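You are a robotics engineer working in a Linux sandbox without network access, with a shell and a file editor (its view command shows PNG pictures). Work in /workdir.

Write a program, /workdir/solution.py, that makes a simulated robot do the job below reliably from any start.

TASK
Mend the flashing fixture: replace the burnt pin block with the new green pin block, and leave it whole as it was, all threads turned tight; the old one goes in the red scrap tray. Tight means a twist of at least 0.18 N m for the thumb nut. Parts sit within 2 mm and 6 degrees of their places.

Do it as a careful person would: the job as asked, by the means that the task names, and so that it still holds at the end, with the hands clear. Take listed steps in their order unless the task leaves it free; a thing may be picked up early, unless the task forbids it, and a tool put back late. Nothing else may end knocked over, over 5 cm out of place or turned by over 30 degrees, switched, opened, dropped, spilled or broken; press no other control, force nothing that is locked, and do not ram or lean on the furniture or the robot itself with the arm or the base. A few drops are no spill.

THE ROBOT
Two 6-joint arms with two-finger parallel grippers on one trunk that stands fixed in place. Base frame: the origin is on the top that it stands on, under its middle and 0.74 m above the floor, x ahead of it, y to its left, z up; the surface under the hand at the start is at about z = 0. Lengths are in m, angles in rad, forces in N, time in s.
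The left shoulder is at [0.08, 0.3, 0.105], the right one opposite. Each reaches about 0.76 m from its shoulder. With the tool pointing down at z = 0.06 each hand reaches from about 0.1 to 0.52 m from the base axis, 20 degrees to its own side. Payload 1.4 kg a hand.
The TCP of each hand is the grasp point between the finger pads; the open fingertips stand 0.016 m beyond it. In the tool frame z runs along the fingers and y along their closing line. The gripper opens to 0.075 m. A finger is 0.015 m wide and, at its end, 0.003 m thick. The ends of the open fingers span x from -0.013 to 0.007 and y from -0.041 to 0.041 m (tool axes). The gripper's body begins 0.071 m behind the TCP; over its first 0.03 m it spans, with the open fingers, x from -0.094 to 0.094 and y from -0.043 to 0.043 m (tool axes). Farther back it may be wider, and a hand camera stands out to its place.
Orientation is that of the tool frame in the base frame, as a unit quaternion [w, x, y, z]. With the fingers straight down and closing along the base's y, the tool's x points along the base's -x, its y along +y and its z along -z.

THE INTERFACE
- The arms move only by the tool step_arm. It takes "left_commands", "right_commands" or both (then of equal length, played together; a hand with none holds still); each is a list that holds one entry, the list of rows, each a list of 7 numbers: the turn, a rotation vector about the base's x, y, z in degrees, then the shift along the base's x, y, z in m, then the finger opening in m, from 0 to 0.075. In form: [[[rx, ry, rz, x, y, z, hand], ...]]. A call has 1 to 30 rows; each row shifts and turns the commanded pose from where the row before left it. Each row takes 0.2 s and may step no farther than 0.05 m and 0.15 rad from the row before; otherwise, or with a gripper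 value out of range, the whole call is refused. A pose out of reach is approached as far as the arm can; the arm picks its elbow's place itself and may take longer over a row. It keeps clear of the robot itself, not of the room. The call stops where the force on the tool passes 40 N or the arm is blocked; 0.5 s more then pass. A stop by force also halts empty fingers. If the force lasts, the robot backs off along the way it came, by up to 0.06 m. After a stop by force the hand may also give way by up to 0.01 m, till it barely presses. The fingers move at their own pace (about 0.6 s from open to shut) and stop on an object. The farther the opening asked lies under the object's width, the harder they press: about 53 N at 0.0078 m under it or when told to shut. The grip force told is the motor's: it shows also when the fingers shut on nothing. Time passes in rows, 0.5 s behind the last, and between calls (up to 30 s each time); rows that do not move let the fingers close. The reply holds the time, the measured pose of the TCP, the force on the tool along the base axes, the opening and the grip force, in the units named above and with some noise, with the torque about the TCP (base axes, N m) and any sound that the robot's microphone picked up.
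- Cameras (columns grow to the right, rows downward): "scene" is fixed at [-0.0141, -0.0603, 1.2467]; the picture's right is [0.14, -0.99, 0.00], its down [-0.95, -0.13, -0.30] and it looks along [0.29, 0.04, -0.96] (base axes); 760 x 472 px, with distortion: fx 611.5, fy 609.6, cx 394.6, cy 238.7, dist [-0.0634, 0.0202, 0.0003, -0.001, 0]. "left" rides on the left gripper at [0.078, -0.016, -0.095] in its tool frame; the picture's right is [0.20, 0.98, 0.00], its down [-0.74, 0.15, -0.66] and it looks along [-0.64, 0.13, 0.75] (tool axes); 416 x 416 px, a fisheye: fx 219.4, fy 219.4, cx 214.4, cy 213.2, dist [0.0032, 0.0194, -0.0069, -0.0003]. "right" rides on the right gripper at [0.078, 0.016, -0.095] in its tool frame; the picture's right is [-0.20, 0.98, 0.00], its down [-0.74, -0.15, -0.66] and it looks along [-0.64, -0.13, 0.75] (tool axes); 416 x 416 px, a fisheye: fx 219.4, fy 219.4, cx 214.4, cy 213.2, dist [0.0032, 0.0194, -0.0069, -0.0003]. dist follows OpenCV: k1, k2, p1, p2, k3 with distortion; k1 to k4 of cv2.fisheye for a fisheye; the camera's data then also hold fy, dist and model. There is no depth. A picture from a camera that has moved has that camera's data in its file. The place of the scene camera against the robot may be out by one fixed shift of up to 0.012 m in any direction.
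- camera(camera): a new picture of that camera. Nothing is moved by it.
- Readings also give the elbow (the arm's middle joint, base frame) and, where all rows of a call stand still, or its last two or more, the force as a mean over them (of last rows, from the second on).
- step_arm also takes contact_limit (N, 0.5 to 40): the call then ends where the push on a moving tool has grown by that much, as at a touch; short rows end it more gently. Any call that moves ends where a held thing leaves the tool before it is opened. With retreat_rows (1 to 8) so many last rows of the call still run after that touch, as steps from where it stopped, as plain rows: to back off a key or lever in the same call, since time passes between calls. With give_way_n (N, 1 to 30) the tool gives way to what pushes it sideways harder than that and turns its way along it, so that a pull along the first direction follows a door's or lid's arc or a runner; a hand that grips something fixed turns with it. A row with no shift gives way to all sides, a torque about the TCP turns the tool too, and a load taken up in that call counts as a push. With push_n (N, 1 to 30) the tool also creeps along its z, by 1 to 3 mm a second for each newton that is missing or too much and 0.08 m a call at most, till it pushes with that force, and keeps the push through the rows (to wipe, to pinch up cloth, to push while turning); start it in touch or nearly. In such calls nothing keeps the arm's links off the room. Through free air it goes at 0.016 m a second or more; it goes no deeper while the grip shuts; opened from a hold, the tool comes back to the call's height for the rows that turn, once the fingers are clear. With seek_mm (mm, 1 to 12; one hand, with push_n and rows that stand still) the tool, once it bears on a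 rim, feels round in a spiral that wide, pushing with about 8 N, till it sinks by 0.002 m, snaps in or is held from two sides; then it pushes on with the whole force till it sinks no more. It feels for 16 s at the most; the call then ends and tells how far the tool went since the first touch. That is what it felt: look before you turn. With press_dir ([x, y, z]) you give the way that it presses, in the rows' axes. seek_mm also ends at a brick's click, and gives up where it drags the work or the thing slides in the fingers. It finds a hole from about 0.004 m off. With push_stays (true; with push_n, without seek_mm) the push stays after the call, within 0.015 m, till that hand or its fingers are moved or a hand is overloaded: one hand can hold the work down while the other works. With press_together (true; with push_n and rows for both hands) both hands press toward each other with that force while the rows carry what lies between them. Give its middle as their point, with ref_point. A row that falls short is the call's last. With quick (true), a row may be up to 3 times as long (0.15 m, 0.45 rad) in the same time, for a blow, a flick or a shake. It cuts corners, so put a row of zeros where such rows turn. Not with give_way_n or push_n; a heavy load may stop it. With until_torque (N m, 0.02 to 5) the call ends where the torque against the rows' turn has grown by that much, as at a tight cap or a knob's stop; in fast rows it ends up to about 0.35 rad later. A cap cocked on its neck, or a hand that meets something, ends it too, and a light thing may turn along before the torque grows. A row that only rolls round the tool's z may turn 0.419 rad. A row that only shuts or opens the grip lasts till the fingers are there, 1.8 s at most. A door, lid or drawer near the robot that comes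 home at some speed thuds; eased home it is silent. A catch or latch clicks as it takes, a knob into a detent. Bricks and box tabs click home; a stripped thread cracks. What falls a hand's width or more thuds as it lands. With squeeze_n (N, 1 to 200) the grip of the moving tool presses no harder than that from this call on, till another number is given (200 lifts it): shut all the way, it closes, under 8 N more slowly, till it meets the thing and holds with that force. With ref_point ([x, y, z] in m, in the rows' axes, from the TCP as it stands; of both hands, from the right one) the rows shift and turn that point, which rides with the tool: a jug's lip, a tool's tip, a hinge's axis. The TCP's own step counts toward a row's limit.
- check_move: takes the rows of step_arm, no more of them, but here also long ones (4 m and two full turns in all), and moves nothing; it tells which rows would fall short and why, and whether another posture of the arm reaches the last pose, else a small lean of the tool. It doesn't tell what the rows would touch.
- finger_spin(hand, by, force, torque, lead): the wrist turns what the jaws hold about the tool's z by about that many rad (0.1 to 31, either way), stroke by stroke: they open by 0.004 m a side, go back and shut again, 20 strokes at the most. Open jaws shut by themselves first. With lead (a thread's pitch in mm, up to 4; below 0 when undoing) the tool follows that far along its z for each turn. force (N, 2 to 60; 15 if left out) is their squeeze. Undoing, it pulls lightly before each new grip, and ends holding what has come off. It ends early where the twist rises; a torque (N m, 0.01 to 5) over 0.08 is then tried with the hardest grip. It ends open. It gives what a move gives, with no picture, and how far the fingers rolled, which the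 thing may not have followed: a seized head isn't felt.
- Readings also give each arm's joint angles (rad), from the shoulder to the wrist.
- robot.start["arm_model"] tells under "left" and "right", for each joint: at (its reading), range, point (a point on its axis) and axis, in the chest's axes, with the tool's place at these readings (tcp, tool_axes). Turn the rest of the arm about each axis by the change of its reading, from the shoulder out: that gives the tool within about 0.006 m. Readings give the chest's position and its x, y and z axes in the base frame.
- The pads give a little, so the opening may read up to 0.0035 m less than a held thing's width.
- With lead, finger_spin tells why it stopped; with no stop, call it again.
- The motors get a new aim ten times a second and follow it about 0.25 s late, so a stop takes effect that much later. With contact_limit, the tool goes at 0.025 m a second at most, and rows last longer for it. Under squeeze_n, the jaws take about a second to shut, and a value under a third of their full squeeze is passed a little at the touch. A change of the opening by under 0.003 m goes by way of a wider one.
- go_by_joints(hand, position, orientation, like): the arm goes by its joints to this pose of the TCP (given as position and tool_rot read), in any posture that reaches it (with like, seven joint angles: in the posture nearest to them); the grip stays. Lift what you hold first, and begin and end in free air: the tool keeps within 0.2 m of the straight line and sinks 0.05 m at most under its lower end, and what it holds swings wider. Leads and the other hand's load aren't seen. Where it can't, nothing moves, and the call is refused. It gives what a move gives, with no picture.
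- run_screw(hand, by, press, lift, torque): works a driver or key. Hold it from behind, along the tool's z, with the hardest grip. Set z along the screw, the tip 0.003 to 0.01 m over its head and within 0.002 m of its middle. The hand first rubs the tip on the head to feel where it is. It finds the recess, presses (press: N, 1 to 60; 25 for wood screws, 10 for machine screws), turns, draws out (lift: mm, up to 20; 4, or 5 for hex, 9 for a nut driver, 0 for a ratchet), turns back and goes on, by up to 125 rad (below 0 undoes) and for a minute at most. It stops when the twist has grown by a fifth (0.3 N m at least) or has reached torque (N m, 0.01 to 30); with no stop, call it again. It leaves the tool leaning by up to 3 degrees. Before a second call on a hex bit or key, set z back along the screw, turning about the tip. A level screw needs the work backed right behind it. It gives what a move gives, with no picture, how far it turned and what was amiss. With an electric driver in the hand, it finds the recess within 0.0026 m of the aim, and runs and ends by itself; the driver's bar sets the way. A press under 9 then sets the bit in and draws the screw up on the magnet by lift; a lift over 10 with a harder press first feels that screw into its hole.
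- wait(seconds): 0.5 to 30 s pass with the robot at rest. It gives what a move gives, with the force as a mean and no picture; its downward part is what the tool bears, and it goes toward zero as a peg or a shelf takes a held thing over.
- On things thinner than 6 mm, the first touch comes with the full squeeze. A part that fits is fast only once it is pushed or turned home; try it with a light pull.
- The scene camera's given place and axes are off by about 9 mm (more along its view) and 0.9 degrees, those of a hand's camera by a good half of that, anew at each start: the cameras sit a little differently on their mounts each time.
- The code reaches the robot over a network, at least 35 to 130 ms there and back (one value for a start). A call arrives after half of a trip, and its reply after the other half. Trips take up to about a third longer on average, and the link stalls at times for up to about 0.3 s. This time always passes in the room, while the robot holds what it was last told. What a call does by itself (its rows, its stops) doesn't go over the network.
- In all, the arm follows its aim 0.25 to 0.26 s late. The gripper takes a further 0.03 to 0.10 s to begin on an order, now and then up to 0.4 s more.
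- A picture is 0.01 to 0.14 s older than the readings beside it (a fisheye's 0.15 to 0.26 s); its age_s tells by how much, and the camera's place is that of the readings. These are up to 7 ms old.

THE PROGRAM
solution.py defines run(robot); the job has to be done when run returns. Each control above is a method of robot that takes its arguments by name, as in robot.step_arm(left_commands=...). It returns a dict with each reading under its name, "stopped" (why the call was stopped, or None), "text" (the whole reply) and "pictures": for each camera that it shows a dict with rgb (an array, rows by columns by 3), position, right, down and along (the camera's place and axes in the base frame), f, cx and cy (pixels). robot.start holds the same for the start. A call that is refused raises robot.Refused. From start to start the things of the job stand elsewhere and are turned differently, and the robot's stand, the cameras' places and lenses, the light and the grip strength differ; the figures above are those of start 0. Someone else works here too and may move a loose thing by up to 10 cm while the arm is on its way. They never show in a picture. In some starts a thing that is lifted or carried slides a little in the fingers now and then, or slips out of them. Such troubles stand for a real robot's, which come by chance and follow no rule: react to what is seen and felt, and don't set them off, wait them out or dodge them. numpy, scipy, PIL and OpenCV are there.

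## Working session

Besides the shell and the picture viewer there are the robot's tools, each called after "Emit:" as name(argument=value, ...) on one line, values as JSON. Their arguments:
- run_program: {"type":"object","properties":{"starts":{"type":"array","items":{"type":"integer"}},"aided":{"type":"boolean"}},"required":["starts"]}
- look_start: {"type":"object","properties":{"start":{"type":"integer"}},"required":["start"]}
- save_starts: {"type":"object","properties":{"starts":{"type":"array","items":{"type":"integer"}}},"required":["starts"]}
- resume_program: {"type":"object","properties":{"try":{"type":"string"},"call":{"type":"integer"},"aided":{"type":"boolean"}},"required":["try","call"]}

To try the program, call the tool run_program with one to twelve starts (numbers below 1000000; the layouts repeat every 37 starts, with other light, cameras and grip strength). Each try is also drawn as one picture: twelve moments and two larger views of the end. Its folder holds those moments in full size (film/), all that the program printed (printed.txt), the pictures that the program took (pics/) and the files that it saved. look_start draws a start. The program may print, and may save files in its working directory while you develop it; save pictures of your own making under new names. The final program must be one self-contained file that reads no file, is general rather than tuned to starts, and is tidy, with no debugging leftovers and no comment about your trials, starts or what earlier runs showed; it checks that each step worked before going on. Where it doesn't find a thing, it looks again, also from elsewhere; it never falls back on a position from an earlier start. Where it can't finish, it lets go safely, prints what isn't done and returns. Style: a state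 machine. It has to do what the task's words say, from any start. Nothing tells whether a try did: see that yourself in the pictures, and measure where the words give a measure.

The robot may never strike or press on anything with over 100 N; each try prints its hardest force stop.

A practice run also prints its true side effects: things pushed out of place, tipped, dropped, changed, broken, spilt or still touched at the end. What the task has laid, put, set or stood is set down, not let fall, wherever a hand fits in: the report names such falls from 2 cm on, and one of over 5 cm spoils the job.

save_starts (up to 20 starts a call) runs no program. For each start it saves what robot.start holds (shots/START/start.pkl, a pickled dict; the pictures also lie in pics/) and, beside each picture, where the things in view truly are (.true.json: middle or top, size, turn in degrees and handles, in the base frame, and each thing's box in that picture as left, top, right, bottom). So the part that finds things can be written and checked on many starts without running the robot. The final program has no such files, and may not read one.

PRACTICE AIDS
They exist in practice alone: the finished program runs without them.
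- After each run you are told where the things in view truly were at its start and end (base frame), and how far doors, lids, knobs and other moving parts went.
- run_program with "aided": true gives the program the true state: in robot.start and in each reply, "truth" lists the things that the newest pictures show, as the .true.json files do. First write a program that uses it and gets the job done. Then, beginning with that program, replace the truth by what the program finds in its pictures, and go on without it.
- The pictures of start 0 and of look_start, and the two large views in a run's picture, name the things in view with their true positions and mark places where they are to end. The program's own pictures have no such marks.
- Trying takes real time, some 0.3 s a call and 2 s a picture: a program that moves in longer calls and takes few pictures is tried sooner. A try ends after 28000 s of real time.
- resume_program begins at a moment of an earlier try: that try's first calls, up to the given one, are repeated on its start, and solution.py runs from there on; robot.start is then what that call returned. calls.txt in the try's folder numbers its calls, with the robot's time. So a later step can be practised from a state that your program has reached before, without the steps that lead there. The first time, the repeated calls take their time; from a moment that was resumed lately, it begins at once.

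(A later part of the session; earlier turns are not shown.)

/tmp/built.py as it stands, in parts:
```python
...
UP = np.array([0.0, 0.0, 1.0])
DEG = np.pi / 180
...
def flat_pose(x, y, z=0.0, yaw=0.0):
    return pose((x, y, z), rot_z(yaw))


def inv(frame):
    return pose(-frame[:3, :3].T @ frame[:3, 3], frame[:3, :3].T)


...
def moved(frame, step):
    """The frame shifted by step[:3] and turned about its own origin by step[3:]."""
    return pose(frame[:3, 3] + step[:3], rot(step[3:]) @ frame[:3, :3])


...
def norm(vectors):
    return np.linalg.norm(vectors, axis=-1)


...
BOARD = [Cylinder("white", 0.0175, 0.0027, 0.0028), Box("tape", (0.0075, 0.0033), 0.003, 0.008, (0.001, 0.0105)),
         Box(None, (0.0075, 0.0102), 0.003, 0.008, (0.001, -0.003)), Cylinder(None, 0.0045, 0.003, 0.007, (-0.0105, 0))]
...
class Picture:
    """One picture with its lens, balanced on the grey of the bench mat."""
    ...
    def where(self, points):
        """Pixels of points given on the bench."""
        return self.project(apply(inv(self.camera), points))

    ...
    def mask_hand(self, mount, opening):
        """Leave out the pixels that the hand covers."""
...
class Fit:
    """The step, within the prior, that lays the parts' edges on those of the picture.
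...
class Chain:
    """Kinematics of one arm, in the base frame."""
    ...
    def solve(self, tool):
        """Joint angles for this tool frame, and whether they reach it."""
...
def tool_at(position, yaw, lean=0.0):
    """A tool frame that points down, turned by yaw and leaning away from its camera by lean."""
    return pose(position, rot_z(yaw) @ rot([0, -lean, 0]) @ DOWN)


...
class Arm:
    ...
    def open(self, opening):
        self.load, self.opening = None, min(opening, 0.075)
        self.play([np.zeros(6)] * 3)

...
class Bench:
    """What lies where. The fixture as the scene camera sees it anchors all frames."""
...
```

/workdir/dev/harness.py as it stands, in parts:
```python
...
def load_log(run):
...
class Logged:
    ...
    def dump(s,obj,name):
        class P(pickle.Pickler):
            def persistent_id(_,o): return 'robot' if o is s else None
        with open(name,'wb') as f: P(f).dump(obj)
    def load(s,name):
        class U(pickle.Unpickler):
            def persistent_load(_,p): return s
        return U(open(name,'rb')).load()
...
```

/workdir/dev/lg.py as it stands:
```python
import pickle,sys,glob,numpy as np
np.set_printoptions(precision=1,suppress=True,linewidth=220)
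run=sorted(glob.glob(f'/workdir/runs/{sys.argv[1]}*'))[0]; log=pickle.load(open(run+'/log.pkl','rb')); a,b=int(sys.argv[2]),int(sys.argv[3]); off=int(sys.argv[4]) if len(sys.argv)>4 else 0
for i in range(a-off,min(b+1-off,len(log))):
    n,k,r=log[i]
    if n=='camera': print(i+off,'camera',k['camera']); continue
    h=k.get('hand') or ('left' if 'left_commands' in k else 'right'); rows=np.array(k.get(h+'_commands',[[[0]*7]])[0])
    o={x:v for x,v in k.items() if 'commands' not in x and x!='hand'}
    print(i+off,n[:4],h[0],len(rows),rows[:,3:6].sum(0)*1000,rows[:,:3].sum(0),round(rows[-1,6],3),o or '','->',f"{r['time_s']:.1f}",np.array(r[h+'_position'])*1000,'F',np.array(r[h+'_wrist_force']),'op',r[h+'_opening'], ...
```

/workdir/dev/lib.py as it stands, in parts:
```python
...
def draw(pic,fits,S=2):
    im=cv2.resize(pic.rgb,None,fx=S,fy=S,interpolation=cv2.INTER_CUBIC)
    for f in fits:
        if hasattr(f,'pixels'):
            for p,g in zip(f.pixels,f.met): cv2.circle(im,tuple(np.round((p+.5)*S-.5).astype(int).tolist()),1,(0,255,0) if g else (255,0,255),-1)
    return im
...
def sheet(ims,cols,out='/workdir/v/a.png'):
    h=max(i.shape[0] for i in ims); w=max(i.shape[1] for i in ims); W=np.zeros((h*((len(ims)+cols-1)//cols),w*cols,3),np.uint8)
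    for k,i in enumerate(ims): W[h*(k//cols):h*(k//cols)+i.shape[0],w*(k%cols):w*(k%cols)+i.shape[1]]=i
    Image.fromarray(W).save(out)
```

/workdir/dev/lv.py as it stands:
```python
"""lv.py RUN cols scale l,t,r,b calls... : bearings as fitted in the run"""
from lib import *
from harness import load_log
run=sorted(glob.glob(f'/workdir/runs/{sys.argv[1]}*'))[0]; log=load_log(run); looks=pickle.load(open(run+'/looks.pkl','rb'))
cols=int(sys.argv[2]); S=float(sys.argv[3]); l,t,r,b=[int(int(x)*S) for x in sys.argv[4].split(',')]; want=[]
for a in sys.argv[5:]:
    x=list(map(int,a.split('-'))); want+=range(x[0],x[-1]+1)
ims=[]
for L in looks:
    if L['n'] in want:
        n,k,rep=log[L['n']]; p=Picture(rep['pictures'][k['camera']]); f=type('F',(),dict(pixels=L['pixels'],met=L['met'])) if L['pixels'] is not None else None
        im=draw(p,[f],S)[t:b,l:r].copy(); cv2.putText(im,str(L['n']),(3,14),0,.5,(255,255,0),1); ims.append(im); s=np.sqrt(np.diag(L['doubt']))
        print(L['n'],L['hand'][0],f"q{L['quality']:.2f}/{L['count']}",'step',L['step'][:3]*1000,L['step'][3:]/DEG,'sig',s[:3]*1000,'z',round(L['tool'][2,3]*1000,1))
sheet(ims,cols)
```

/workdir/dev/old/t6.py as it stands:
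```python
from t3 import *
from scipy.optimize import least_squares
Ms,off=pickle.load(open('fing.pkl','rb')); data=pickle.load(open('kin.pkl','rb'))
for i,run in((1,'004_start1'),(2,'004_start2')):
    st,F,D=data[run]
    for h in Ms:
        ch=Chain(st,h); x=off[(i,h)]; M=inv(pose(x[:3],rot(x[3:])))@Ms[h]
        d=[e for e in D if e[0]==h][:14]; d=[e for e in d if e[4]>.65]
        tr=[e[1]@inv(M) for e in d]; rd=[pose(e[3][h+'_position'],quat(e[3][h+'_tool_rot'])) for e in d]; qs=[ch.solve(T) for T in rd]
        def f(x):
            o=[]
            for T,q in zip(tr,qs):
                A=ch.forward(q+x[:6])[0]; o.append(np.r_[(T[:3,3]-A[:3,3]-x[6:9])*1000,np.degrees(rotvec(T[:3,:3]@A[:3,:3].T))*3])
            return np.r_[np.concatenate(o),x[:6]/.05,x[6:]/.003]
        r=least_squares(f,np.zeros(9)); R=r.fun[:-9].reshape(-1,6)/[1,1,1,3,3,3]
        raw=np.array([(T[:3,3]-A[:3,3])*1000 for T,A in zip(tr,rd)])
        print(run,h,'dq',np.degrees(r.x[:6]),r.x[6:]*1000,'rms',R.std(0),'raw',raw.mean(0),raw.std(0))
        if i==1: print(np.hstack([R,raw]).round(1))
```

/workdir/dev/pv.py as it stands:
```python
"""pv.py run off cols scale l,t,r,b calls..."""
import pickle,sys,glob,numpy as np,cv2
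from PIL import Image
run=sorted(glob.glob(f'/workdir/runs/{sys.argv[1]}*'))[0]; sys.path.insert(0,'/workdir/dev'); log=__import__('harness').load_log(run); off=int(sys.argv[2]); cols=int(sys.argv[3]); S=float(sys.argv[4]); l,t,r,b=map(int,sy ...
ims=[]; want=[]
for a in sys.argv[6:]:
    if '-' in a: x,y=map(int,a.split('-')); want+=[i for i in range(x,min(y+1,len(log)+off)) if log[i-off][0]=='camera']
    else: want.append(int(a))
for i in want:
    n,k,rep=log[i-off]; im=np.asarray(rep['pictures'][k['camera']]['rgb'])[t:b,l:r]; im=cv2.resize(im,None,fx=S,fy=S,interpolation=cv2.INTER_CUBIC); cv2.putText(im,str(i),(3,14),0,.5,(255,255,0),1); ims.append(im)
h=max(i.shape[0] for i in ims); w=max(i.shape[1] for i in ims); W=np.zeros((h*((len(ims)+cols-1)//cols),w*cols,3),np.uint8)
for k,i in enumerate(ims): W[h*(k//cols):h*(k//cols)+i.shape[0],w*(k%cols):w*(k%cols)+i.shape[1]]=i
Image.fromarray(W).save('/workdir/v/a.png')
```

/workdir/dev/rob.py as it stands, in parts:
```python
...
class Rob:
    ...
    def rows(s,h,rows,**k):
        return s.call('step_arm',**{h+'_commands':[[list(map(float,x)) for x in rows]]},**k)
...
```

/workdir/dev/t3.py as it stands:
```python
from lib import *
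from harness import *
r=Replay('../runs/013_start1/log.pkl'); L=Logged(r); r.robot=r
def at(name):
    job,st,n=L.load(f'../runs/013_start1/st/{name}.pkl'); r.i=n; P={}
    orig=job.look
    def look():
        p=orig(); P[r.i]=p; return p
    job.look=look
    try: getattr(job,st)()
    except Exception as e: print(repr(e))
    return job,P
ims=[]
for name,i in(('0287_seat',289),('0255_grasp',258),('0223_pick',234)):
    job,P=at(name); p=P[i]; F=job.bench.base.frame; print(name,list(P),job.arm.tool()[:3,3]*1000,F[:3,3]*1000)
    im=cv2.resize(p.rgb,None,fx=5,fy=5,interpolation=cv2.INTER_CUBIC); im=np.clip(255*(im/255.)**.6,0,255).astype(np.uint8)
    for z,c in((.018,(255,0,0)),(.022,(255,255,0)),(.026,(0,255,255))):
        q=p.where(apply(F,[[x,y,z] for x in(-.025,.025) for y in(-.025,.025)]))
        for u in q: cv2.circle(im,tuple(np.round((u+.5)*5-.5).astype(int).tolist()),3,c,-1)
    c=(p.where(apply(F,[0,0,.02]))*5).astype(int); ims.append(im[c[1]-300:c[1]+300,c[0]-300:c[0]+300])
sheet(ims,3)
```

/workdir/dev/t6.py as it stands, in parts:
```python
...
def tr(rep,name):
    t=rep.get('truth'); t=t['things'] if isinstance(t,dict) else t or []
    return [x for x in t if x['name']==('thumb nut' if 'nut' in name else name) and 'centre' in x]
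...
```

```bash
cd /workdir/dev; python3 lg.py 018_start24 68 73 | cut -c1-210; python3 - <<'EOF'
from lib import *
from t6 import tr
log=pickle.load(open('../runs/018_start24/log.pkl','rb'))
print(np.array(log[71][1]['right_commands'][0])[:17,:6]*[1,1,1,1000,1000,1000]); print(log[71][2]['text'][-900:])
print(log[70][2].get('right_tool_rot'),log[69][2]['right_tool_rot'],log[69][2]['right_joint angles'])
for run in sorted(glob.glob('../runs/01[3-8]*')):
    try: log=pickle.load(open(run+'/log.pkl','rb'))
    except Exception: continue
    for i,(n,k,r) in enumerate(log):
        if n=='step_arm' and r['stopped'] and 'force' not in r['stopped']:
            h='left' if 'left_commands' in k else 'right'; rows=np.array(k[h+'_commands'][0]); j=max(x for x in range(i) if 'squeeze_n' in log[x][1])
            print(run[8:],i,r['stopped'][:70],'| since grip',round(r['time_s']-log[j][2]['time_s'],1),'moved',(np.array(r[h+'_position'])-log[j][2][h+'_position'])*1000,r.get('sound'),'op',r[h+'_opening'],'was',log[j][2][h+'_opening'])
EOF
```

```text
68 step r 3 [0. 0. 0.] [0. 0. 0.] 0.046  -> 157.0 [374.2  94.4  25.6] F [1.1 1.8 0.8] op 0.046   
69 step r 7 [ 0.9  0.4 40.2] [ 1.3 -1.2 -0. ] 0.046  -> 159.1 [390.1 114.3  67.2] F [ 0.8  2.7 -0.3] op 0.046   
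70 camera right
71 step r 30 [-20.  -60.8  43.9] [  19.3   26.9 -143.2] 0.046  -> 164.3 [402.4 110.8  95.3] F [1.2 2.2 0.7] op 0.046 stopped in row 15 (right hand): the force on the tool passed its limit at 40 N (the readings 
72 step r 3 [0. 0. 0.] [0. 0. 0.] 0.046  -> 165.6 [405.3 113.1  97.1] F [2.1 2.4 0.2] op 0.046   
73 step r 5 [ 2.7  1.9 27.7] [ 2.5 -3.   1.4] 0.046  -> 167.4 [406.9 114.7 124.3] F [ 2.7  2.8 -0.3] op 0.046   
[[ 3.12 -2.15 -0.08  8.    9.88  8.31]
 [ 3.13 -2.15 -0.08  8.    9.88  8.31]
 [ 1.11 -1.01 -0.01 -0.05 -0.26 15.47]
 [ 1.11 -1.   -0.01 -0.06 -0.26 15.48]
 [ 0.8   1.68 -6.42 -1.71 -3.5  -0.45]
 [ 0.79  1.66 -6.43 -1.71 -3.5  -0.45]
 [ 1.36  1.16 -6.43 -1.69 -3.57 -0.17]
 [ 1.4   1.19 -6.42 -1.69 -3.57 -0.17]
 [ 0.85  1.69 -6.4  -1.63 -3.57 -0.32]
 [ 0.84  1.66 -6.41 -1.63 -3.57 -0.32]
 [ 0.83  1.63 -6.42 -1.61 -3.6  -0.24]
 [ 0.82  1.61 -6.43 -1.61 -3.6  -0.24]
 [ 0.8   1.58 -6.44 -1.6  -3.63 -0.16]
 [ 0.79  1.55 -6.45 -1.6  -3.63 -0.16]
 [ 0.78  1.52 -6.46 -1.6  -3.66 -0.08]
 [ 0.77  1.5  -6.46 -1.6  -3.66 -0.08]
 [ 0.13  1.31 -4.32 -1.06 -2.45 -0.17]]
24]
left_wrist_force: [1.0, -0.4, -0.3]
left_ft_torque: [0.0, 0.02, -0.03]
left_opening: 0.075
left_gripper_force: 0.0
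left_joint angles: [0.033, 0.3, 0.0, 1.491, 1.306, 1.524, 0.07]
left_elbow: [0.1579, 0.2969, 0.3571]
right_position: [0.4024, 0.1108, 0.0953]
right_tool_rot: [0.189, -0.567, 0.8, 0.056]
right_wrist_force: [1.2, 2.2, 0.7]
right_ft_torque: [0.01, 0.01, 0.02]
right_opening: 0.046
right_gripper_force: 0.0
right_joint angles: [0.902, 1.009, 0.0, 0.449, 1.288, 1.569, -0.332]
right_elbow: [0.2111, -0.1091, 0.2461]
right joints allow a turn about the tool's z of: [2.443, -1.745]
chest position: [-0.0001, -0.0001, 0.1051]
chest axes: [[1.0, 0.0, 0.0], [0.0, 1.0, 0.0], [0.0, 0.0, 1.0]]
stops so far: 1, the hardest at 40 N
stopped in row 15 (right hand): the force on the tool passed its limit at 40 N (the readings are from after the stop); the commanded pose is now the measured one
None [-0.103, 0.908, -0.406, 0.01] [0.974, 1.018, 0.0, 0.55, 1.368, 1.553, -1.326]
013_start1 291 stopped in row 1 (left hand): the held thing left the tool; the comman | since grip 8.6 moved [ -46.2 -156.3   31.4] None op 0.0 was 0.0412
015_start4 104 stopped in row 2 (right hand): the arm was blocked (hand on something  | since grip 8.3 moved [27.5 -6.  -1.5] None op 0.0456 was 0.0246
017_start0 414 stopped in row 11 (left hand): the held thing left the tool; the comma | since grip 4.5 moved [23.2 -8.7 85.6] None op 0.0 was 0.0243
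017_start1 114 stopped in row 9 (left hand): the held thing left the tool; the comman | since grip 6.9 moved [ 13.7 -10.3  -0.2] None op 0.0 was 0.0245
017_start1 147 stopped in row 12 (left hand): the held thing left the tool; the comma | since grip 19.0 moved [-18.5  -5.5   5. ] None op 0.0 was 0.0248
017_start3 387 stopped in row 9 (left hand): the held thing left the tool; the comman | since grip 4.5 moved [ -5.8 -51.   87.2] None op 0.0 was 0.0246
017_start5 333 stopped in row 10 (left hand): it sank and bears again, or is held fro | since grip 26.1 moved [104.    6.1  55.1] None op 0.0491 was 0.0491
017_start5 339 stopped in row 10 (left hand): it sank and bears again, or is held fro | since grip 39.5 moved [104.9   8.3  31.9] None op 0.0491 was 0.0491
017_start6 117 stopped in row 10 (left hand): the held thing left the tool; the comma | since grip 5.5 moved [35.5 75.7 -9.2] None op 0.0 was 0.0245
017_start7 478 stopped in row 4 (left hand): the held thing left the tool; the comman | since grip 11.7 moved [ 10.5 -11.8   2.8] None op 0.0 was 0.0248
018_start14 390 stopped in row 3 (left hand): the held thing left the tool; the comman | since grip 7.5 moved [ 6.5 -1.2  1. ] None op 0.0129 was 0.0312
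018_start16 103 stopped in row 7 (left hand): the held thing left the tool; the comman | since grip 5.7 moved [-63.5  24.9  15. ] None op 0.0005 was 0.025
018_start24 283 stopped in row 12 (right hand): the held thing left the tool; the comm | since grip 4.9 moved [104.3 -40.4  85.1] None op 0.0078 was 0.049
```

```bash
cd /workdir/dev; python3 lg.py 018_start24 60 70 | cut -c1-190; python3 - <<'EOF'
from lib import *
log=pickle.load(open('../runs/018_start24/log.pkl','rb'))
for i in (63,65,66,67,68,69,71,72,73):
    r=log[i][2]
    if 'left_position' in r: print(i,r['left_position'],r['left_joint angles'][:2],r['right_joint angles'],[l for l in r['text'].split('\n') if 'reach' in l or 'short' in l])
EOF
python3 lv.py 018_start24 4 1 0,0,416,416 62-76
```

```text
60 step r 12 [-4.8  4.5 -1.7] [-10.1 -12.1 199.3] 0.0 {'quick': True, 'squeeze_n': 40} -> 139.4 [ 343.5 -100.4   89.8] F [1.3 1.6 1. ] op 0.025   
61 step r 4 [ 0.9 -0.4 10. ] [-0.7  0.5 -2.3] 0.0 {'contact_limit': 14} -> 140.9 [346.9 -97.6 101. ] F [-1.5 -1.2 -1.4] op 0.025   
62 camera right
63 step r 15 [ 30.5 193.9 -41.3] [1.1 0.5 2.5] 0.0  -> 149.5 [399.1 133.1  65.3] F [-3.4 -2.8 -2.6] op 0.025   
64 camera right
65 step r 11 [  0.3   0.  -26.9] [-0.1 -0.  -0. ] 0.0  -> 153.0 [375.   96.   29.6] F [ 3.4  3.6 -0.7] op 0.025   
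66 step r 10 [  0.1   0.1 -18. ] [-0.  0.  0.] 0.0 {'contact_limit': 4} -> 154.3 [373.3  94.4  26.2] F [2.3 2.9 2.1] op 0.025 stopped in row 3 (right hand): the force on the tool changed by 
67 step r 8 [  1.1  -0.8 -12.5] [ 0.8 -0.5  0.4] 0.0 {'contact_limit': 4} -> 155.5 [373.2  93.9  25.9] F [0.9 1.2 3.3] op 0.025 stopped in row 3 (right hand): the force on the tool changed b
68 step r 3 [0. 0. 0.] [0. 0. 0.] 0.046  -> 157.0 [374.2  94.4  25.6] F [1.1 1.8 0.8] op 0.046   
69 step r 7 [ 0.9  0.4 40.2] [ 1.3 -1.2 -0. ] 0.046  -> 159.1 [390.1 114.3  67.2] F [ 0.8  2.7 -0.3] op 0.046   
70 camera right
63 [0.3768, 0.2785, 0.1205] [0.033, 0.3] [0.979, 1.066, 0.0, 0.473, 1.33, 1.552, -1.326] []
65 [0.3768, 0.2785, 0.1206] [0.033, 0.3] [0.977, 1.033, 0.0, 0.654, 1.377, 1.552, -1.325] []
66 [0.3768, 0.2787, 0.1205] [0.033, 0.3] [0.977, 1.028, 0.0, 0.679, 1.368, 1.552, -1.325] []
67 [0.3768, 0.2786, 0.1206] [0.033, 0.3] [0.977, 1.014, 0.0, 0.709, 1.349, 1.553, -1.325] []
68 [0.3768, 0.2787, 0.1206] [0.033, 0.3] [0.977, 1.014, 0.0, 0.71, 1.344, 1.553, -1.325] []
69 [0.3769, 0.2787, 0.1206] [0.033, 0.3] [0.974, 1.018, 0.0, 0.55, 1.368, 1.553, -1.326] []
71 [0.3769, 0.2786, 0.1206] [0.033, 0.3] [0.902, 1.009, 0.0, 0.449, 1.288, 1.569, -0.332] []
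72 [0.3769, 0.2788, 0.1206] [0.033, 0.3] [0.902, 1.004, 0.0, 0.456, 1.269, 1.569, -0.356] []
73 [0.377, 0.2786, 0.1206] [0.033, 0.3] [0.906, 0.946, 0.0, 0.469, 1.251, 1.571, -0.386] []
62 r q0.80/383 step [ 0.37 -0.05  0.58] [-0.02 -0.05 -0.07] sig [0.31 0.29 0.56] z 100.6
64 r q0.26/85 step [ 0.56 -0.32 -0.19] [0.   0.01 0.05] sig [3.38 2.1  2.44] z 61.8
70 r q0.83/160 step [ 0.92 -2.71 -2.87] [-0.15 -0.05  0.2 ] sig [0.71 0.42 0.93] z 62.1
70 r q0.98/63 step [-0.05  0.03 -0.42] [-0.15 -0.11 -0.05] sig [0.55 0.39 0.56] z 61.7
75 r q0.95/453 step [-1.47  1.71 -0.03] [-0.46 -0.2   0.16] sig [0.42 0.36 0.52] z 111.3
```

View /workdir/v/a.png

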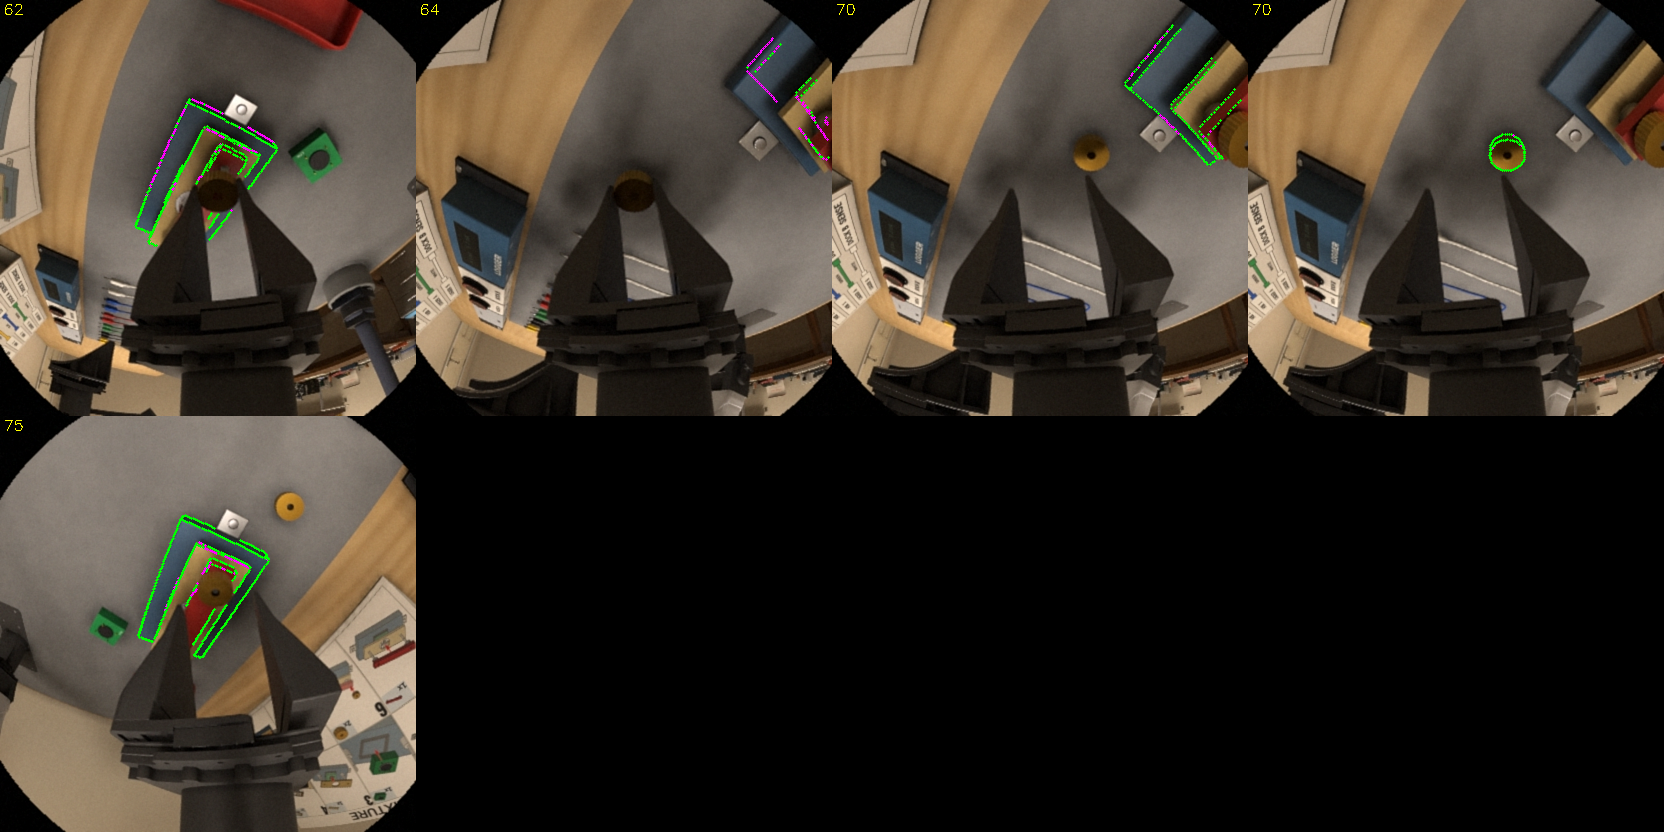

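```bash
cd /workdir/dev; python3 - <<'EOF'
from lib import *
R=[]
for run in sorted(glob.glob('../runs/01[78]*')):
    log=pickle.load(open(run+'/log.pkl','rb')); last=log[0][2]
    for i,(n,k,r) in enumerate(log):
        if n!='step_arm': continue
        h='left' if 'left_commands' in k else 'right'; rows=np.array(k[h+'_commands'][0])
        if not r['stopped'] and not last.get('stopped') and 'push_n' not in k:
            d=np.array(r[h+'_position'])-last[h+'_position']-rows[:,3:6].sum(0); J=r[h+'_joint angles']
            R.append((min(J[3],last[h+'_joint angles'][3]),norm(d)*1000,norm(r[h+'_wrist_force']),(r['time_s']-last['time_s'])-.2*len(rows)))
        last=r
R=np.array(R); print(log[0][2]['arm_model']['left']['range'])
for a in np.arange(.4,2.2,.1):
    m=(R[:,0]>=a)&(R[:,0]<a+.1)
    if m.any(): print(f'{a:.1f}',m.sum(),'err p50/p95/max',np.percentile(R[m,1],[50,95,100]),'F',np.percentile(R[m,2],[50,95,100]))
c=Chain(log[0][2],'right')
for r in (.36,.40,.42,.44,.46,.48,.5):
    print(r,[ (z,c.solve(tool_at((.08+r,-.3,z),0))[0][2:4].round(2).tolist()) for z in(.025,.06,.1)])
EOF
```

```text
[[-2.58309, 3.01942], [-1.53589, 2.05949], [0.0, 0.0], [0.03491, 3.05433], [-1.53589, 1.53589], [0.03491, 3.10669], [-2.05949, 2.05949]]
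0.4 6 err p50/p95/max [ 9.49 44.76 45.32] F [4.45 5.09 5.11]
0.5 5 err p50/p95/max [10.81 22.11 24.67] F [2.83 4.52 4.85]
0.6 6 err p50/p95/max [ 3.51 17.92 18.63] F [3.97 5.43 5.57]
0.7 52 err p50/p95/max [2.38 5.38 6.38] F [3.02 4.87 5.16]
0.8 105 err p50/p95/max [2.16 4.62 6.42] F [3.25 4.82 6.95]
0.9 196 err p50/p95/max [2.23 4.54 6.94] F [2.66 4.39 7.29]
1.0 361 err p50/p95/max [2.11 4.4  6.23] F [2.58 4.36 7.11]
1.1 576 err p50/p95/max [1.76 4.34 6.98] F [2.19 4.12 6.63]
1.2 674 err p50/p95/max [1.72 4.58 7.09] F [ 2.1   4.14 11.83]
1.3 1074 err p50/p95/max [ 1.48  3.76 16.6 ] F [ 2.08  3.91 16.03]
1.4 1262 err p50/p95/max [ 1.38  4.08 15.4 ] F [ 1.97  3.65 11.71]
1.5 1166 err p50/p95/max [1.18 3.45 6.13] F [1.93 3.49 6.07]
1.6 735 err p50/p95/max [ 1.34  3.33 11.87] F [ 1.78  3.6  18.59]
1.7 638 err p50/p95/max [ 1.29  3.32 11.13] F [ 1.77  3.99 15.45]
1.8 685 err p50/p95/max [ 1.3   3.08 19.18] F [1.66 2.93 7.72]
1.9 215 err p50/p95/max [1.27 3.3  4.61] F [1.3  2.56 3.54]
2.0 273 err p50/p95/max [1.06 2.9  4.15] F [ 1.43 16.56 23.54]
2.1 143 err p50/p95/max [1.29 2.89 3.58] F [1.3  2.6  3.16]
0.36 [(0.025, [1.38, 1.12]), (0.06, [1.27, 1.25]), (0.1, [1.12, 1.41])]
0.4 [(0.025, [1.07, 1.25]), (0.06, [0.94, 1.39]), (0.1, [0.7, 1.58])]
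0.42 [(0.025, [0.87, 1.34]), (0.06, [0.69, 1.5]), (0.1, [0.26, 1.79])]
0.44 [(0.025, [0.55, 1.49]), (0.06, [0.29, 1.69]), (0.1, [0.07, 1.87])]
0.46 [(0.025, [0.19, 1.67]), (0.06, [0.08, 1.78]), (0.1, [0.07, 1.85])]
0.48 [(0.025, [0.15, 1.67]), (0.06, [0.07, 1.77]), (0.1, [0.07, 1.84])]
0.5 [(0.025, [0.12, 1.68]), (0.06, [0.07, 1.76]), (0.1, [0.07, 1.83])]
```

```bash
cd /workdir; for r in runs/018_*; do echo ${r:9} $(grep -B1 -E "verify . reference" $r/trace.txt | grep -v "^verify" | sed -e 's/.*seat off \(\[[^]]*\]\) \[[^]]* \([^ ]*\)\] \(q[0-9.]*\).*/\1 \2 \3/' -e 's/.*s\/[0-9]*s//' | tr -s ' '); done; cd dev; python3 - <<'EOF'
from lib import *
from t6 import tr
for run in sorted(glob.glob('../runs/01[78]*')):
    log=pickle.load(open(run+'/log.pkl','rb')); F=np.array(tr(log[0][2],'nest plate')[0]['centre'])*[1,1,0]; o=[]
    if len(log)<480: continue
    for i in range(330,len(log)):
        t=tr(log[i][2],'reference board'); b=tr(log[i][2],'red bridge')
        if t and b and abs(b[0]['centre'][2]-.05)<.003:
            s=f"{((np.array(t[0]['centre'])-F)*1000).round().astype(int).tolist()} y{t[0]['yaw']:.0f} t{t[0]['tilt']} br{b[0]['centre'][2]*1000:.0f} t{b[0]['tilt']}"
            if not o or o[-1]!=s: o.append(s)
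    print(run[8:],o[0] if o else '', '=>',o[-1] if o else '')
EOF
sed -n '/slipped/,/check . left/p' ../runs/018_start16/trace.txt | cut -c1-140 | head; grep -A14 "does not come away" ../runs/018_start16/trace.txt | cut -c1-140
```

```text
start13
start14 [301.0, 40.0, 41.0] y-90.0 t3 -- [305.0, 40.0, 42.0] y-90.0 t4
start15 [354.0, -9.0, 42.0] y-89.0 t4 -- [ 0.54 -1.18 0.01] -0.16 q0.86 [351.0, -12.0, 41.0] y-90.0 t3
start16 [302.0, -59.0, 41.0] y-89.0 t3 -- [ 0.44 -0.15 0. ] 0.77 q0.93 [301.0, -60.0, 41.0] y-88.0 t0
start17
start18 [352.0, -8.0, 41.0] y-90.0 t3 -- [1.15 0.15 0.01] -0.45 q0.94 [351.0, -10.0, 41.0] y-89.0 t3
start19 [ 0.38 -0.23 0.01] 0.71 q0.94 [301.0, 40.0, 41.0] y-88.0 t0
start20 [0.73 0.38 0.01] -0.07 q0.97 [351.0, 41.0, 41.0] y-89.0 t0
start21 [-0.2 0.45 0. ] -0.05 q0.99 [300.0, -10.0, 41.0] y-90.0 t0
start22 [ 0.32 -0.13 -0. ] 0.34 q0.93 [300.0, 40.0, 41.0] y-90.0 t0
start23 [-0.06 0.28 0.01] 0.98 q0.90 [300.0, 40.0, 41.0] y-85.0 t0
start24
017_start0 [1, 0, 41] y-90 t0 br51 t2 => [1, 0, 41] y-90 t0 br50 t0
017_start10 [0, 1, 41] y-89 t3 br50 t1 => [0, 0, 41] y-90 t0 br50 t0
017_start11 [0, 2, 41] y-90 t3 br50 t1 => [0, 0, 41] y-91 t0 br50 t0
017_start2 [0, 0, 41] y-89 t0 br50 t1 => [0, 0, 41] y-89 t0 br50 t0
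017_start3 [1, 0, 41] y-86 t0 br50 t0 => [1, 0, 41] y-86 t0 br50 t0
017_start5 [0, 0, 41] y-88 t0 br50 t1 => [0, 0, 41] y-88 t0 br50 t0
017_start6 [0, 0, 41] y-90 t0 br50 t1 => [0, 0, 41] y-90 t0 br50 t0
017_start7 [1, 1, 41] y-89 t0 br50 t1 => [1, 1, 41] y-89 t0 br50 t0
017_start8 [-1, 2, 41] y-89 t3 br50 t1 => [-1, 1, 41] y-89 t0 br50 t0
017_start9 [1, 0, 41] y-91 t0 br50 t1 => [1, 0, 41] y-91 t0 br50 t0
018_start15 [1, -2, 41] y-90 t3 br52 t1 => [1, -1, 41] y-90 t0 br50 t0
018_start16 [1, 0, 41] y-88 t0 br50 t1 => [1, 0, 41] y-88 t0 br50 t0
018_start18 [1, 0, 41] y-89 t3 br51 t1 => [0, 0, 41] y-89 t0 br50 t0
018_start19 [1, 0, 41] y-88 t0 br50 t1 => [1, 0, 41] y-88 t0 br50 t0
018_start20 [1, 1, 41] y-89 t0 br50 t1 => [1, 1, 41] y-89 t0 br50 t0
018_start21 [0, 0, 41] y-90 t0 br50 t1 => [0, 0, 41] y-90 t0 br50 t0
018_start22 [0, 0, 41] y-90 t0 br50 t1 => [0, 0, 41] y-90 t0 br50 t0
018_start23 [0, 0, 41] y-85 t0 br50 t0 => [0, 0, 41] y-85 t0 br50 t0
park, left thumb nut: it slipped out of the fingers
[102] park l left thumb nut 249s/10s [300.0, -4.0, 72.0] y-112.0 t0 [193.0, -174.0, 7.0] y-68.0 t0
[103] recover l left thumb nut 252s/5s [300.0, -4.0, 72.0] y-112.0 t0 [193.0, -174.0, 7.0] y-68.0 t0
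[105] check l left thumb nut 252s/4s [300.0, -4.0, 72.0] y-112.0 t0 [193.0, -174.0, 7.0] y-68.0 t0
grasp, left thumb nut: it does not come away
[115] grasp l left thumb nut 268s/12s [300.0, -4.0, 72.0] y-111.0 t0 [193.0, -174.0, 7.0] y-68.0 t0
[119] recover l left thumb nut 271s/3s [300.0, -4.0, 72.0] y-111.0 t0 [193.0, -174.0, 7.0] y-68.0 t0
[121] unscrew l left thumb nut 288s/32s [302.0, -6.0, 88.0] y88.0 t2 [193.0, -174.0, 7.0] y-68.0 t0
    [136] lower True z-expected -4.8 xy [-1.6   0.74]
[131] park l left thumb nut 302s/31s [177.0, 51.0, 7.0] y89.0 t0 [193.0, -174.0, 7.0] y-68.0 t0
[138] check l left thumb nut 302s/2s [177.0, 51.0, 7.0] y89.0 t0 [193.0, -174.0, 7.0] y-68.0 t0
[140] pick r red bridge 323s/25s [300.0, -60.0, 50.0] y-90.0 t0
[151] grasp r red bridge 328s/10s [300.0, -60.0, 80.0] y-90.0 t1
    [159] lower True z-expected -3.1 xy [-1.98 -0.06]
[154] park r red bridge 341s/24s [120.0, -46.0, 10.0] y-90.0 t0
[161] check r red bridge 341s/4s [120.0, -46.0, 10.0] y-90.0 t0
    [177] lower True z-expected -1.6 xy [-0.41 -1.11]
[162] pick r reference board 358s/28s [300.0, -60.0, 41.0] y-90.0 t0
[178] grasp r reference board 362s/8s [301.0, -59.0, 47.0] y-90.0 t0
```

```bash
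cd /workdir/dev; python3 lg.py 018_start16 99 103 | cut -c1-200; python3 - <<'EOF'
from lib import *
from t6 import tr
for run in ('../runs/018_start23','../runs/017_start3','../runs/018_start16','../runs/018_start19'):
    log=pickle.load(open(run+'/log.pkl','rb')); o=[]; last=None
    for i in range(100,len(log)):
        t=tr(log[i][2],'reference board')
        if t:
            s=f"z{t[0]['centre'][2]*1000:.0f} y{t[0]['yaw']:.0f}"
            if s!=last: o.append(f'{i}:{s}')
            last=s
    print(run[8:],*o,sep=', ')
EOF
grep board ../runs/018_start23/trace.txt | cut -c1-100; python3 pv.py 018_start23 0 5 3 160,130,270,240 136-150 272-312
```

```text
99 step l 1 [ 0.1  0.9 -0.6] [0.3 0.1 0.4] 0.046  -> 239.4 [302.3 -11.5  88. ] F [-1.7  3.2 -0.6] op 0.0454   
100 step l 12 [-2.2  5.2 -0.6] [ -1.8  -1.4 200.2] 0.0 {'quick': True, 'squeeze_n': 40} -> 243.3 [299.7  -3.9  86.2] F [ 0.3 -0.9  1.5] op 0.025   
101 step l 4 [-0.2  0.9  8.4] [ 0.3 -0.9 -1. ] 0.0 {'contact_limit': 14} -> 244.7 [299.3  -3.6  87.6] F [  0.   -0.4 -11.7] op 0.025   
102 camera left
103 step l 12 [-121.8   54.   -38.9] [ 0.7 -0.2  0.9] 0.0  -> 249.0 [236.2  21.  101.2] F [-1.4  2.  -0.3] op 0.0005 stopped in row 7 (left hand): the held thing left the tool; the commanded pose is n
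018_start23, 100:z41 y-90, 128:z42 y-90, 129:z47 y-90, 131:z41 y-90, 133:z13 y-90, 134:z4 y-90, 289:z15 y-90, 291:z60 y-88, 293:z48 y-88, 294:z46 y-88, 295:z47 y-88, 297:z46 y-88, 302:z47 y-88, 303:z48 y-88, 307:z41 y-88, 311:z41 y-85
017_start3, 100:z41 y-90, 166:z41 y-91, 167:z45 y-91, 169:z31 y-91, 171:z12 y-91, 172:z4 y-91, 312:z12 y-91, 314:z61 y-88, 316:z50 y-89, 317:z48 y-89, 319:z45 y-89, 324:z48 y-89, 328:z41 y-89, 331:z41 y-86
018_start16, 100:z41 y-90, 180:z47 y-90, 182:z39 y-89, 184:z14 y-89, 185:z5 y-89, 187:z4 y-89, 342:z4 y-90, 343:z14 y-90, 345:z64 y-90, 347:z51 y-90, 348:z49 y-89, 350:z42 y-89, 355:z41 y-89, 372:z42 y-89, 375:z41 y-89, 376:z46 y-89, 378:z60 y-88, 380:z50 y-88, 381:z49 y-88, 383:z48 y-88, 386:z41 y-88, 387:z40 y-88, 389:z42 y-88, 390:z41 y-88
018_start19, 100:z41 y-90, 156:z46 y-90, 158:z41 y-90, 160:z13 y-90, 161:z4 y-90, 163:z4 y-88, 326:z15 y-88, 328:z63 y-89, 330:z51 y-89, 331:z50 y-89, 332:z48 y-89, 334:z42 y-88, 335:z41 y-88
[114] pick l reference board 278s/26s [300.0, 40.0, 41.0] y-90.0 t0
[127] grasp l reference board 281s/8s [301.0, 38.0, 47.0] y-90.0 t0
[130] park l reference board 294s/25s [234.0, 163.0, 4.0] y-90.0 t0
[137] check l reference board 294s/2s [234.0, 163.0, 4.0] y-90.0 t0
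[271] pick l reference board 494s/32s [234.0, 163.0, 4.0] y-90.0 t0
[287] grasp l reference board 499s/10s [232.0, 164.0, 15.0] y-90.0 t0
[290] seat l reference board 523s/59s [300.0, 40.0, 41.0] y-85.0 t3
[311] verify l reference board 524s/4s [300.0, 40.0, 41.0] y-85.0 t0
```

View /workdir/v/a.png

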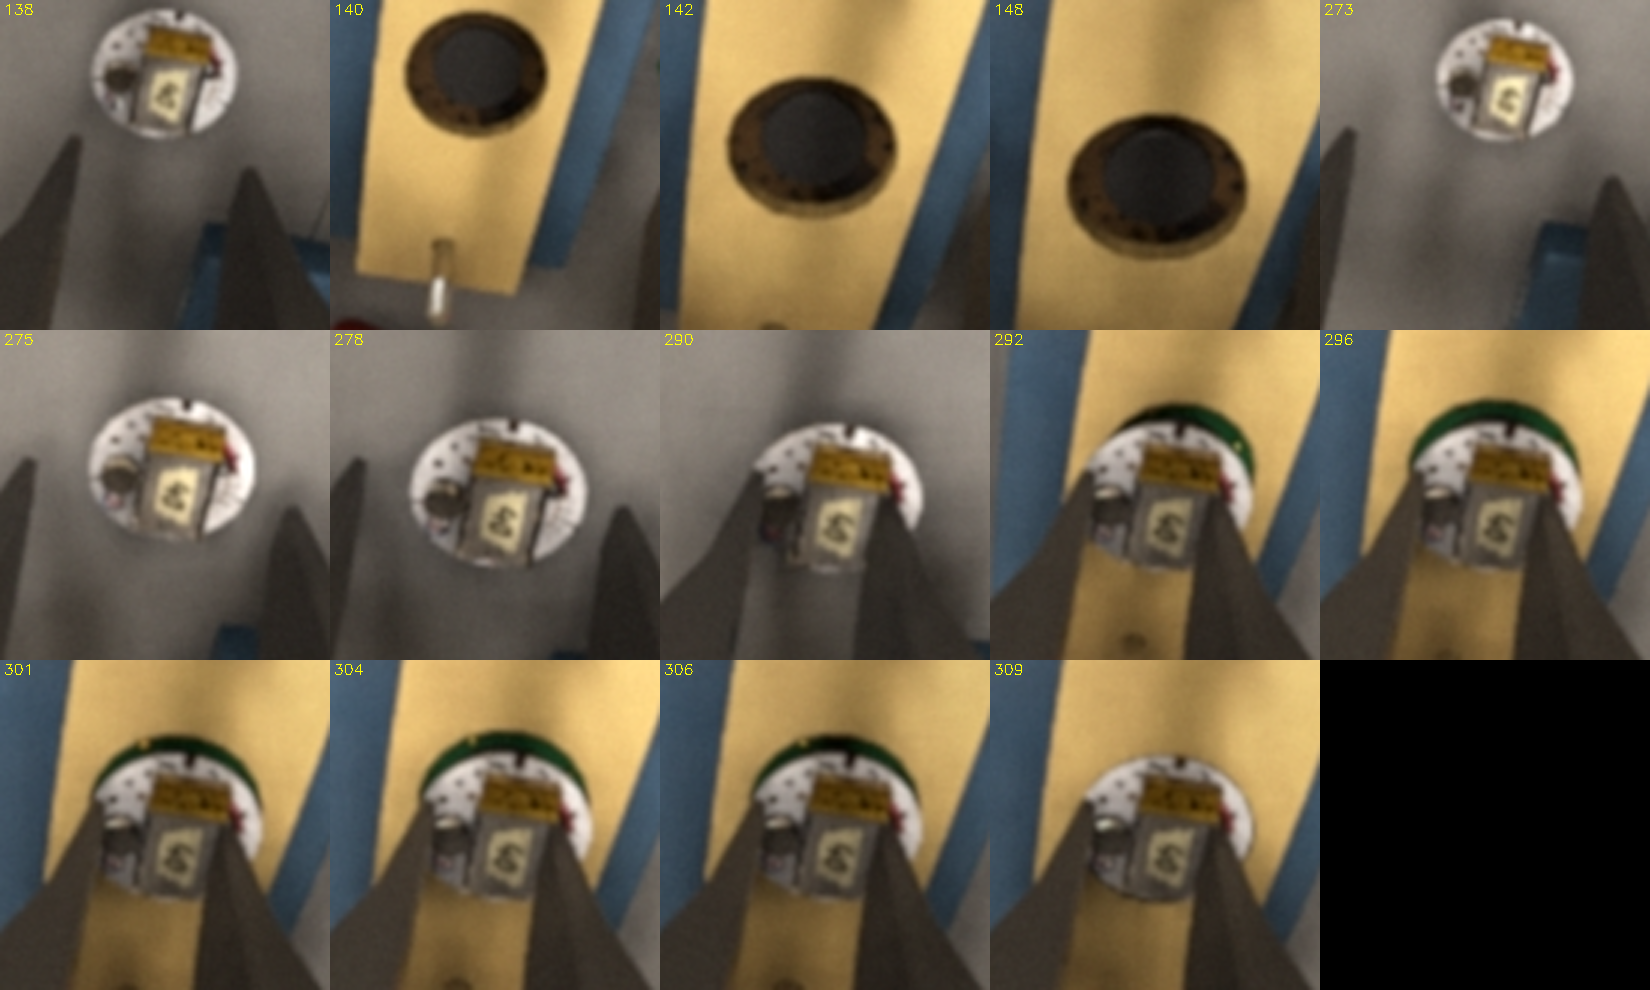

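```bash
cd /workdir/dev; cat > t11.py <<'EOF'
"""board views with truth"""
from lib import *
from harness import load_log
from t6 import tr
cases=[]
for run in sorted(glob.glob('../runs/01[789]*')):
    log=load_log(run); looks={}
    for L in pickle.load(open(run+'/looks.pkl','rb')): looks.setdefault(L['n'],L)
    F=np.array(tr(log[0][2],'nest plate')[0]['centre'])*[1,1,0]
    for n,L in looks.items():
        _,k,rep=log[n]; t=tr(rep,'reference board')
        if not t or L['load'] or L['quality']<.6: continue
        t=t[0]; c=np.array(t['centre'])-F; B=L['parts'][0][1]; f=B@flat_pose(c[0],c[1],c[2]-.004,(t['yaw']+90)*DEG)
        br=tr(rep,'red bridge')
        if t['tilt']>4 or norm(L['tool'][:2,3]-f[:2,3])>.012 or L['tool'][2,3]-f[2,3]<.028 or (br and br[0]['centre'][2]>.03): continue
        cases.append((run[8:],n,rep['pictures'][k['camera']],L,f,t))
pickle.dump(cases,open('/tmp/board.pkl','wb')); print(len(cases))
EOF
python3 t11.py; python3 - <<'EOF'
from lib import *
cases=pickle.load(open('/tmp/board.pkl','rb')); ims=[]
for run,n,shot,L,f,t in cases:
    if abs(t['yaw']+90)>=3 or len(ims)<3 or (L['hand']=='right' and len(ims)<7):
        p=Picture(shot); p.mask_hand(L['mount'],L['opening']); p.camera=L['camera']
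        fit=Fit(p,lambda s:inv(p.camera)@moved(f,s),Bench.FLAT,[(BOARD,np.eye(4))]); c=p.where(f[:3,3]+UP*.003).round().astype(int)
        im=draw(p,[fit],6)[(c[1]-32)*6:(c[1]+32)*6,(c[0]-32)*6:(c[0]+32)*6]; ims.append(im); print(run,n,t['yaw'],fit.step[:2]*1000,round(fit.step[5]/DEG,1),round(fit.quality,2))
sheet(ims[:12],4)
EOF
```

```text
185
017_start0 159 -90.0 [ 0.14 -0.07] 0.2 0.96
017_start0 161 -90.0 [0.14 0.03] -0.3 0.95
017_start0 185 -90.0 [-0.04  0.53] -0.2 0.99
017_start10 354 -86.0 [-0.04 -0.37] -0.4 0.9
017_start10 356 -86.0 [ 0.08 -0.26] -0.3 0.91
017_start10 358 -86.0 [ 0.14 -0.52] -0.2 0.85
017_start11 359 -91.0 [0.33 0.42] -0.2 0.99
017_start3 333 -86.0 [-0.7  -0.39] -0.1 0.96
017_start5 379 -93.0 [-0.54  0.11] -0.9 0.94
017_start5 381 -93.0 [-0.23  0.23] -1.2 0.98
017_start5 383 -93.0 [-0.55 -0.11] -1.3 0.92
018_start23 313 -85.0 [-0.04  0.27] -0.1 0.94
```

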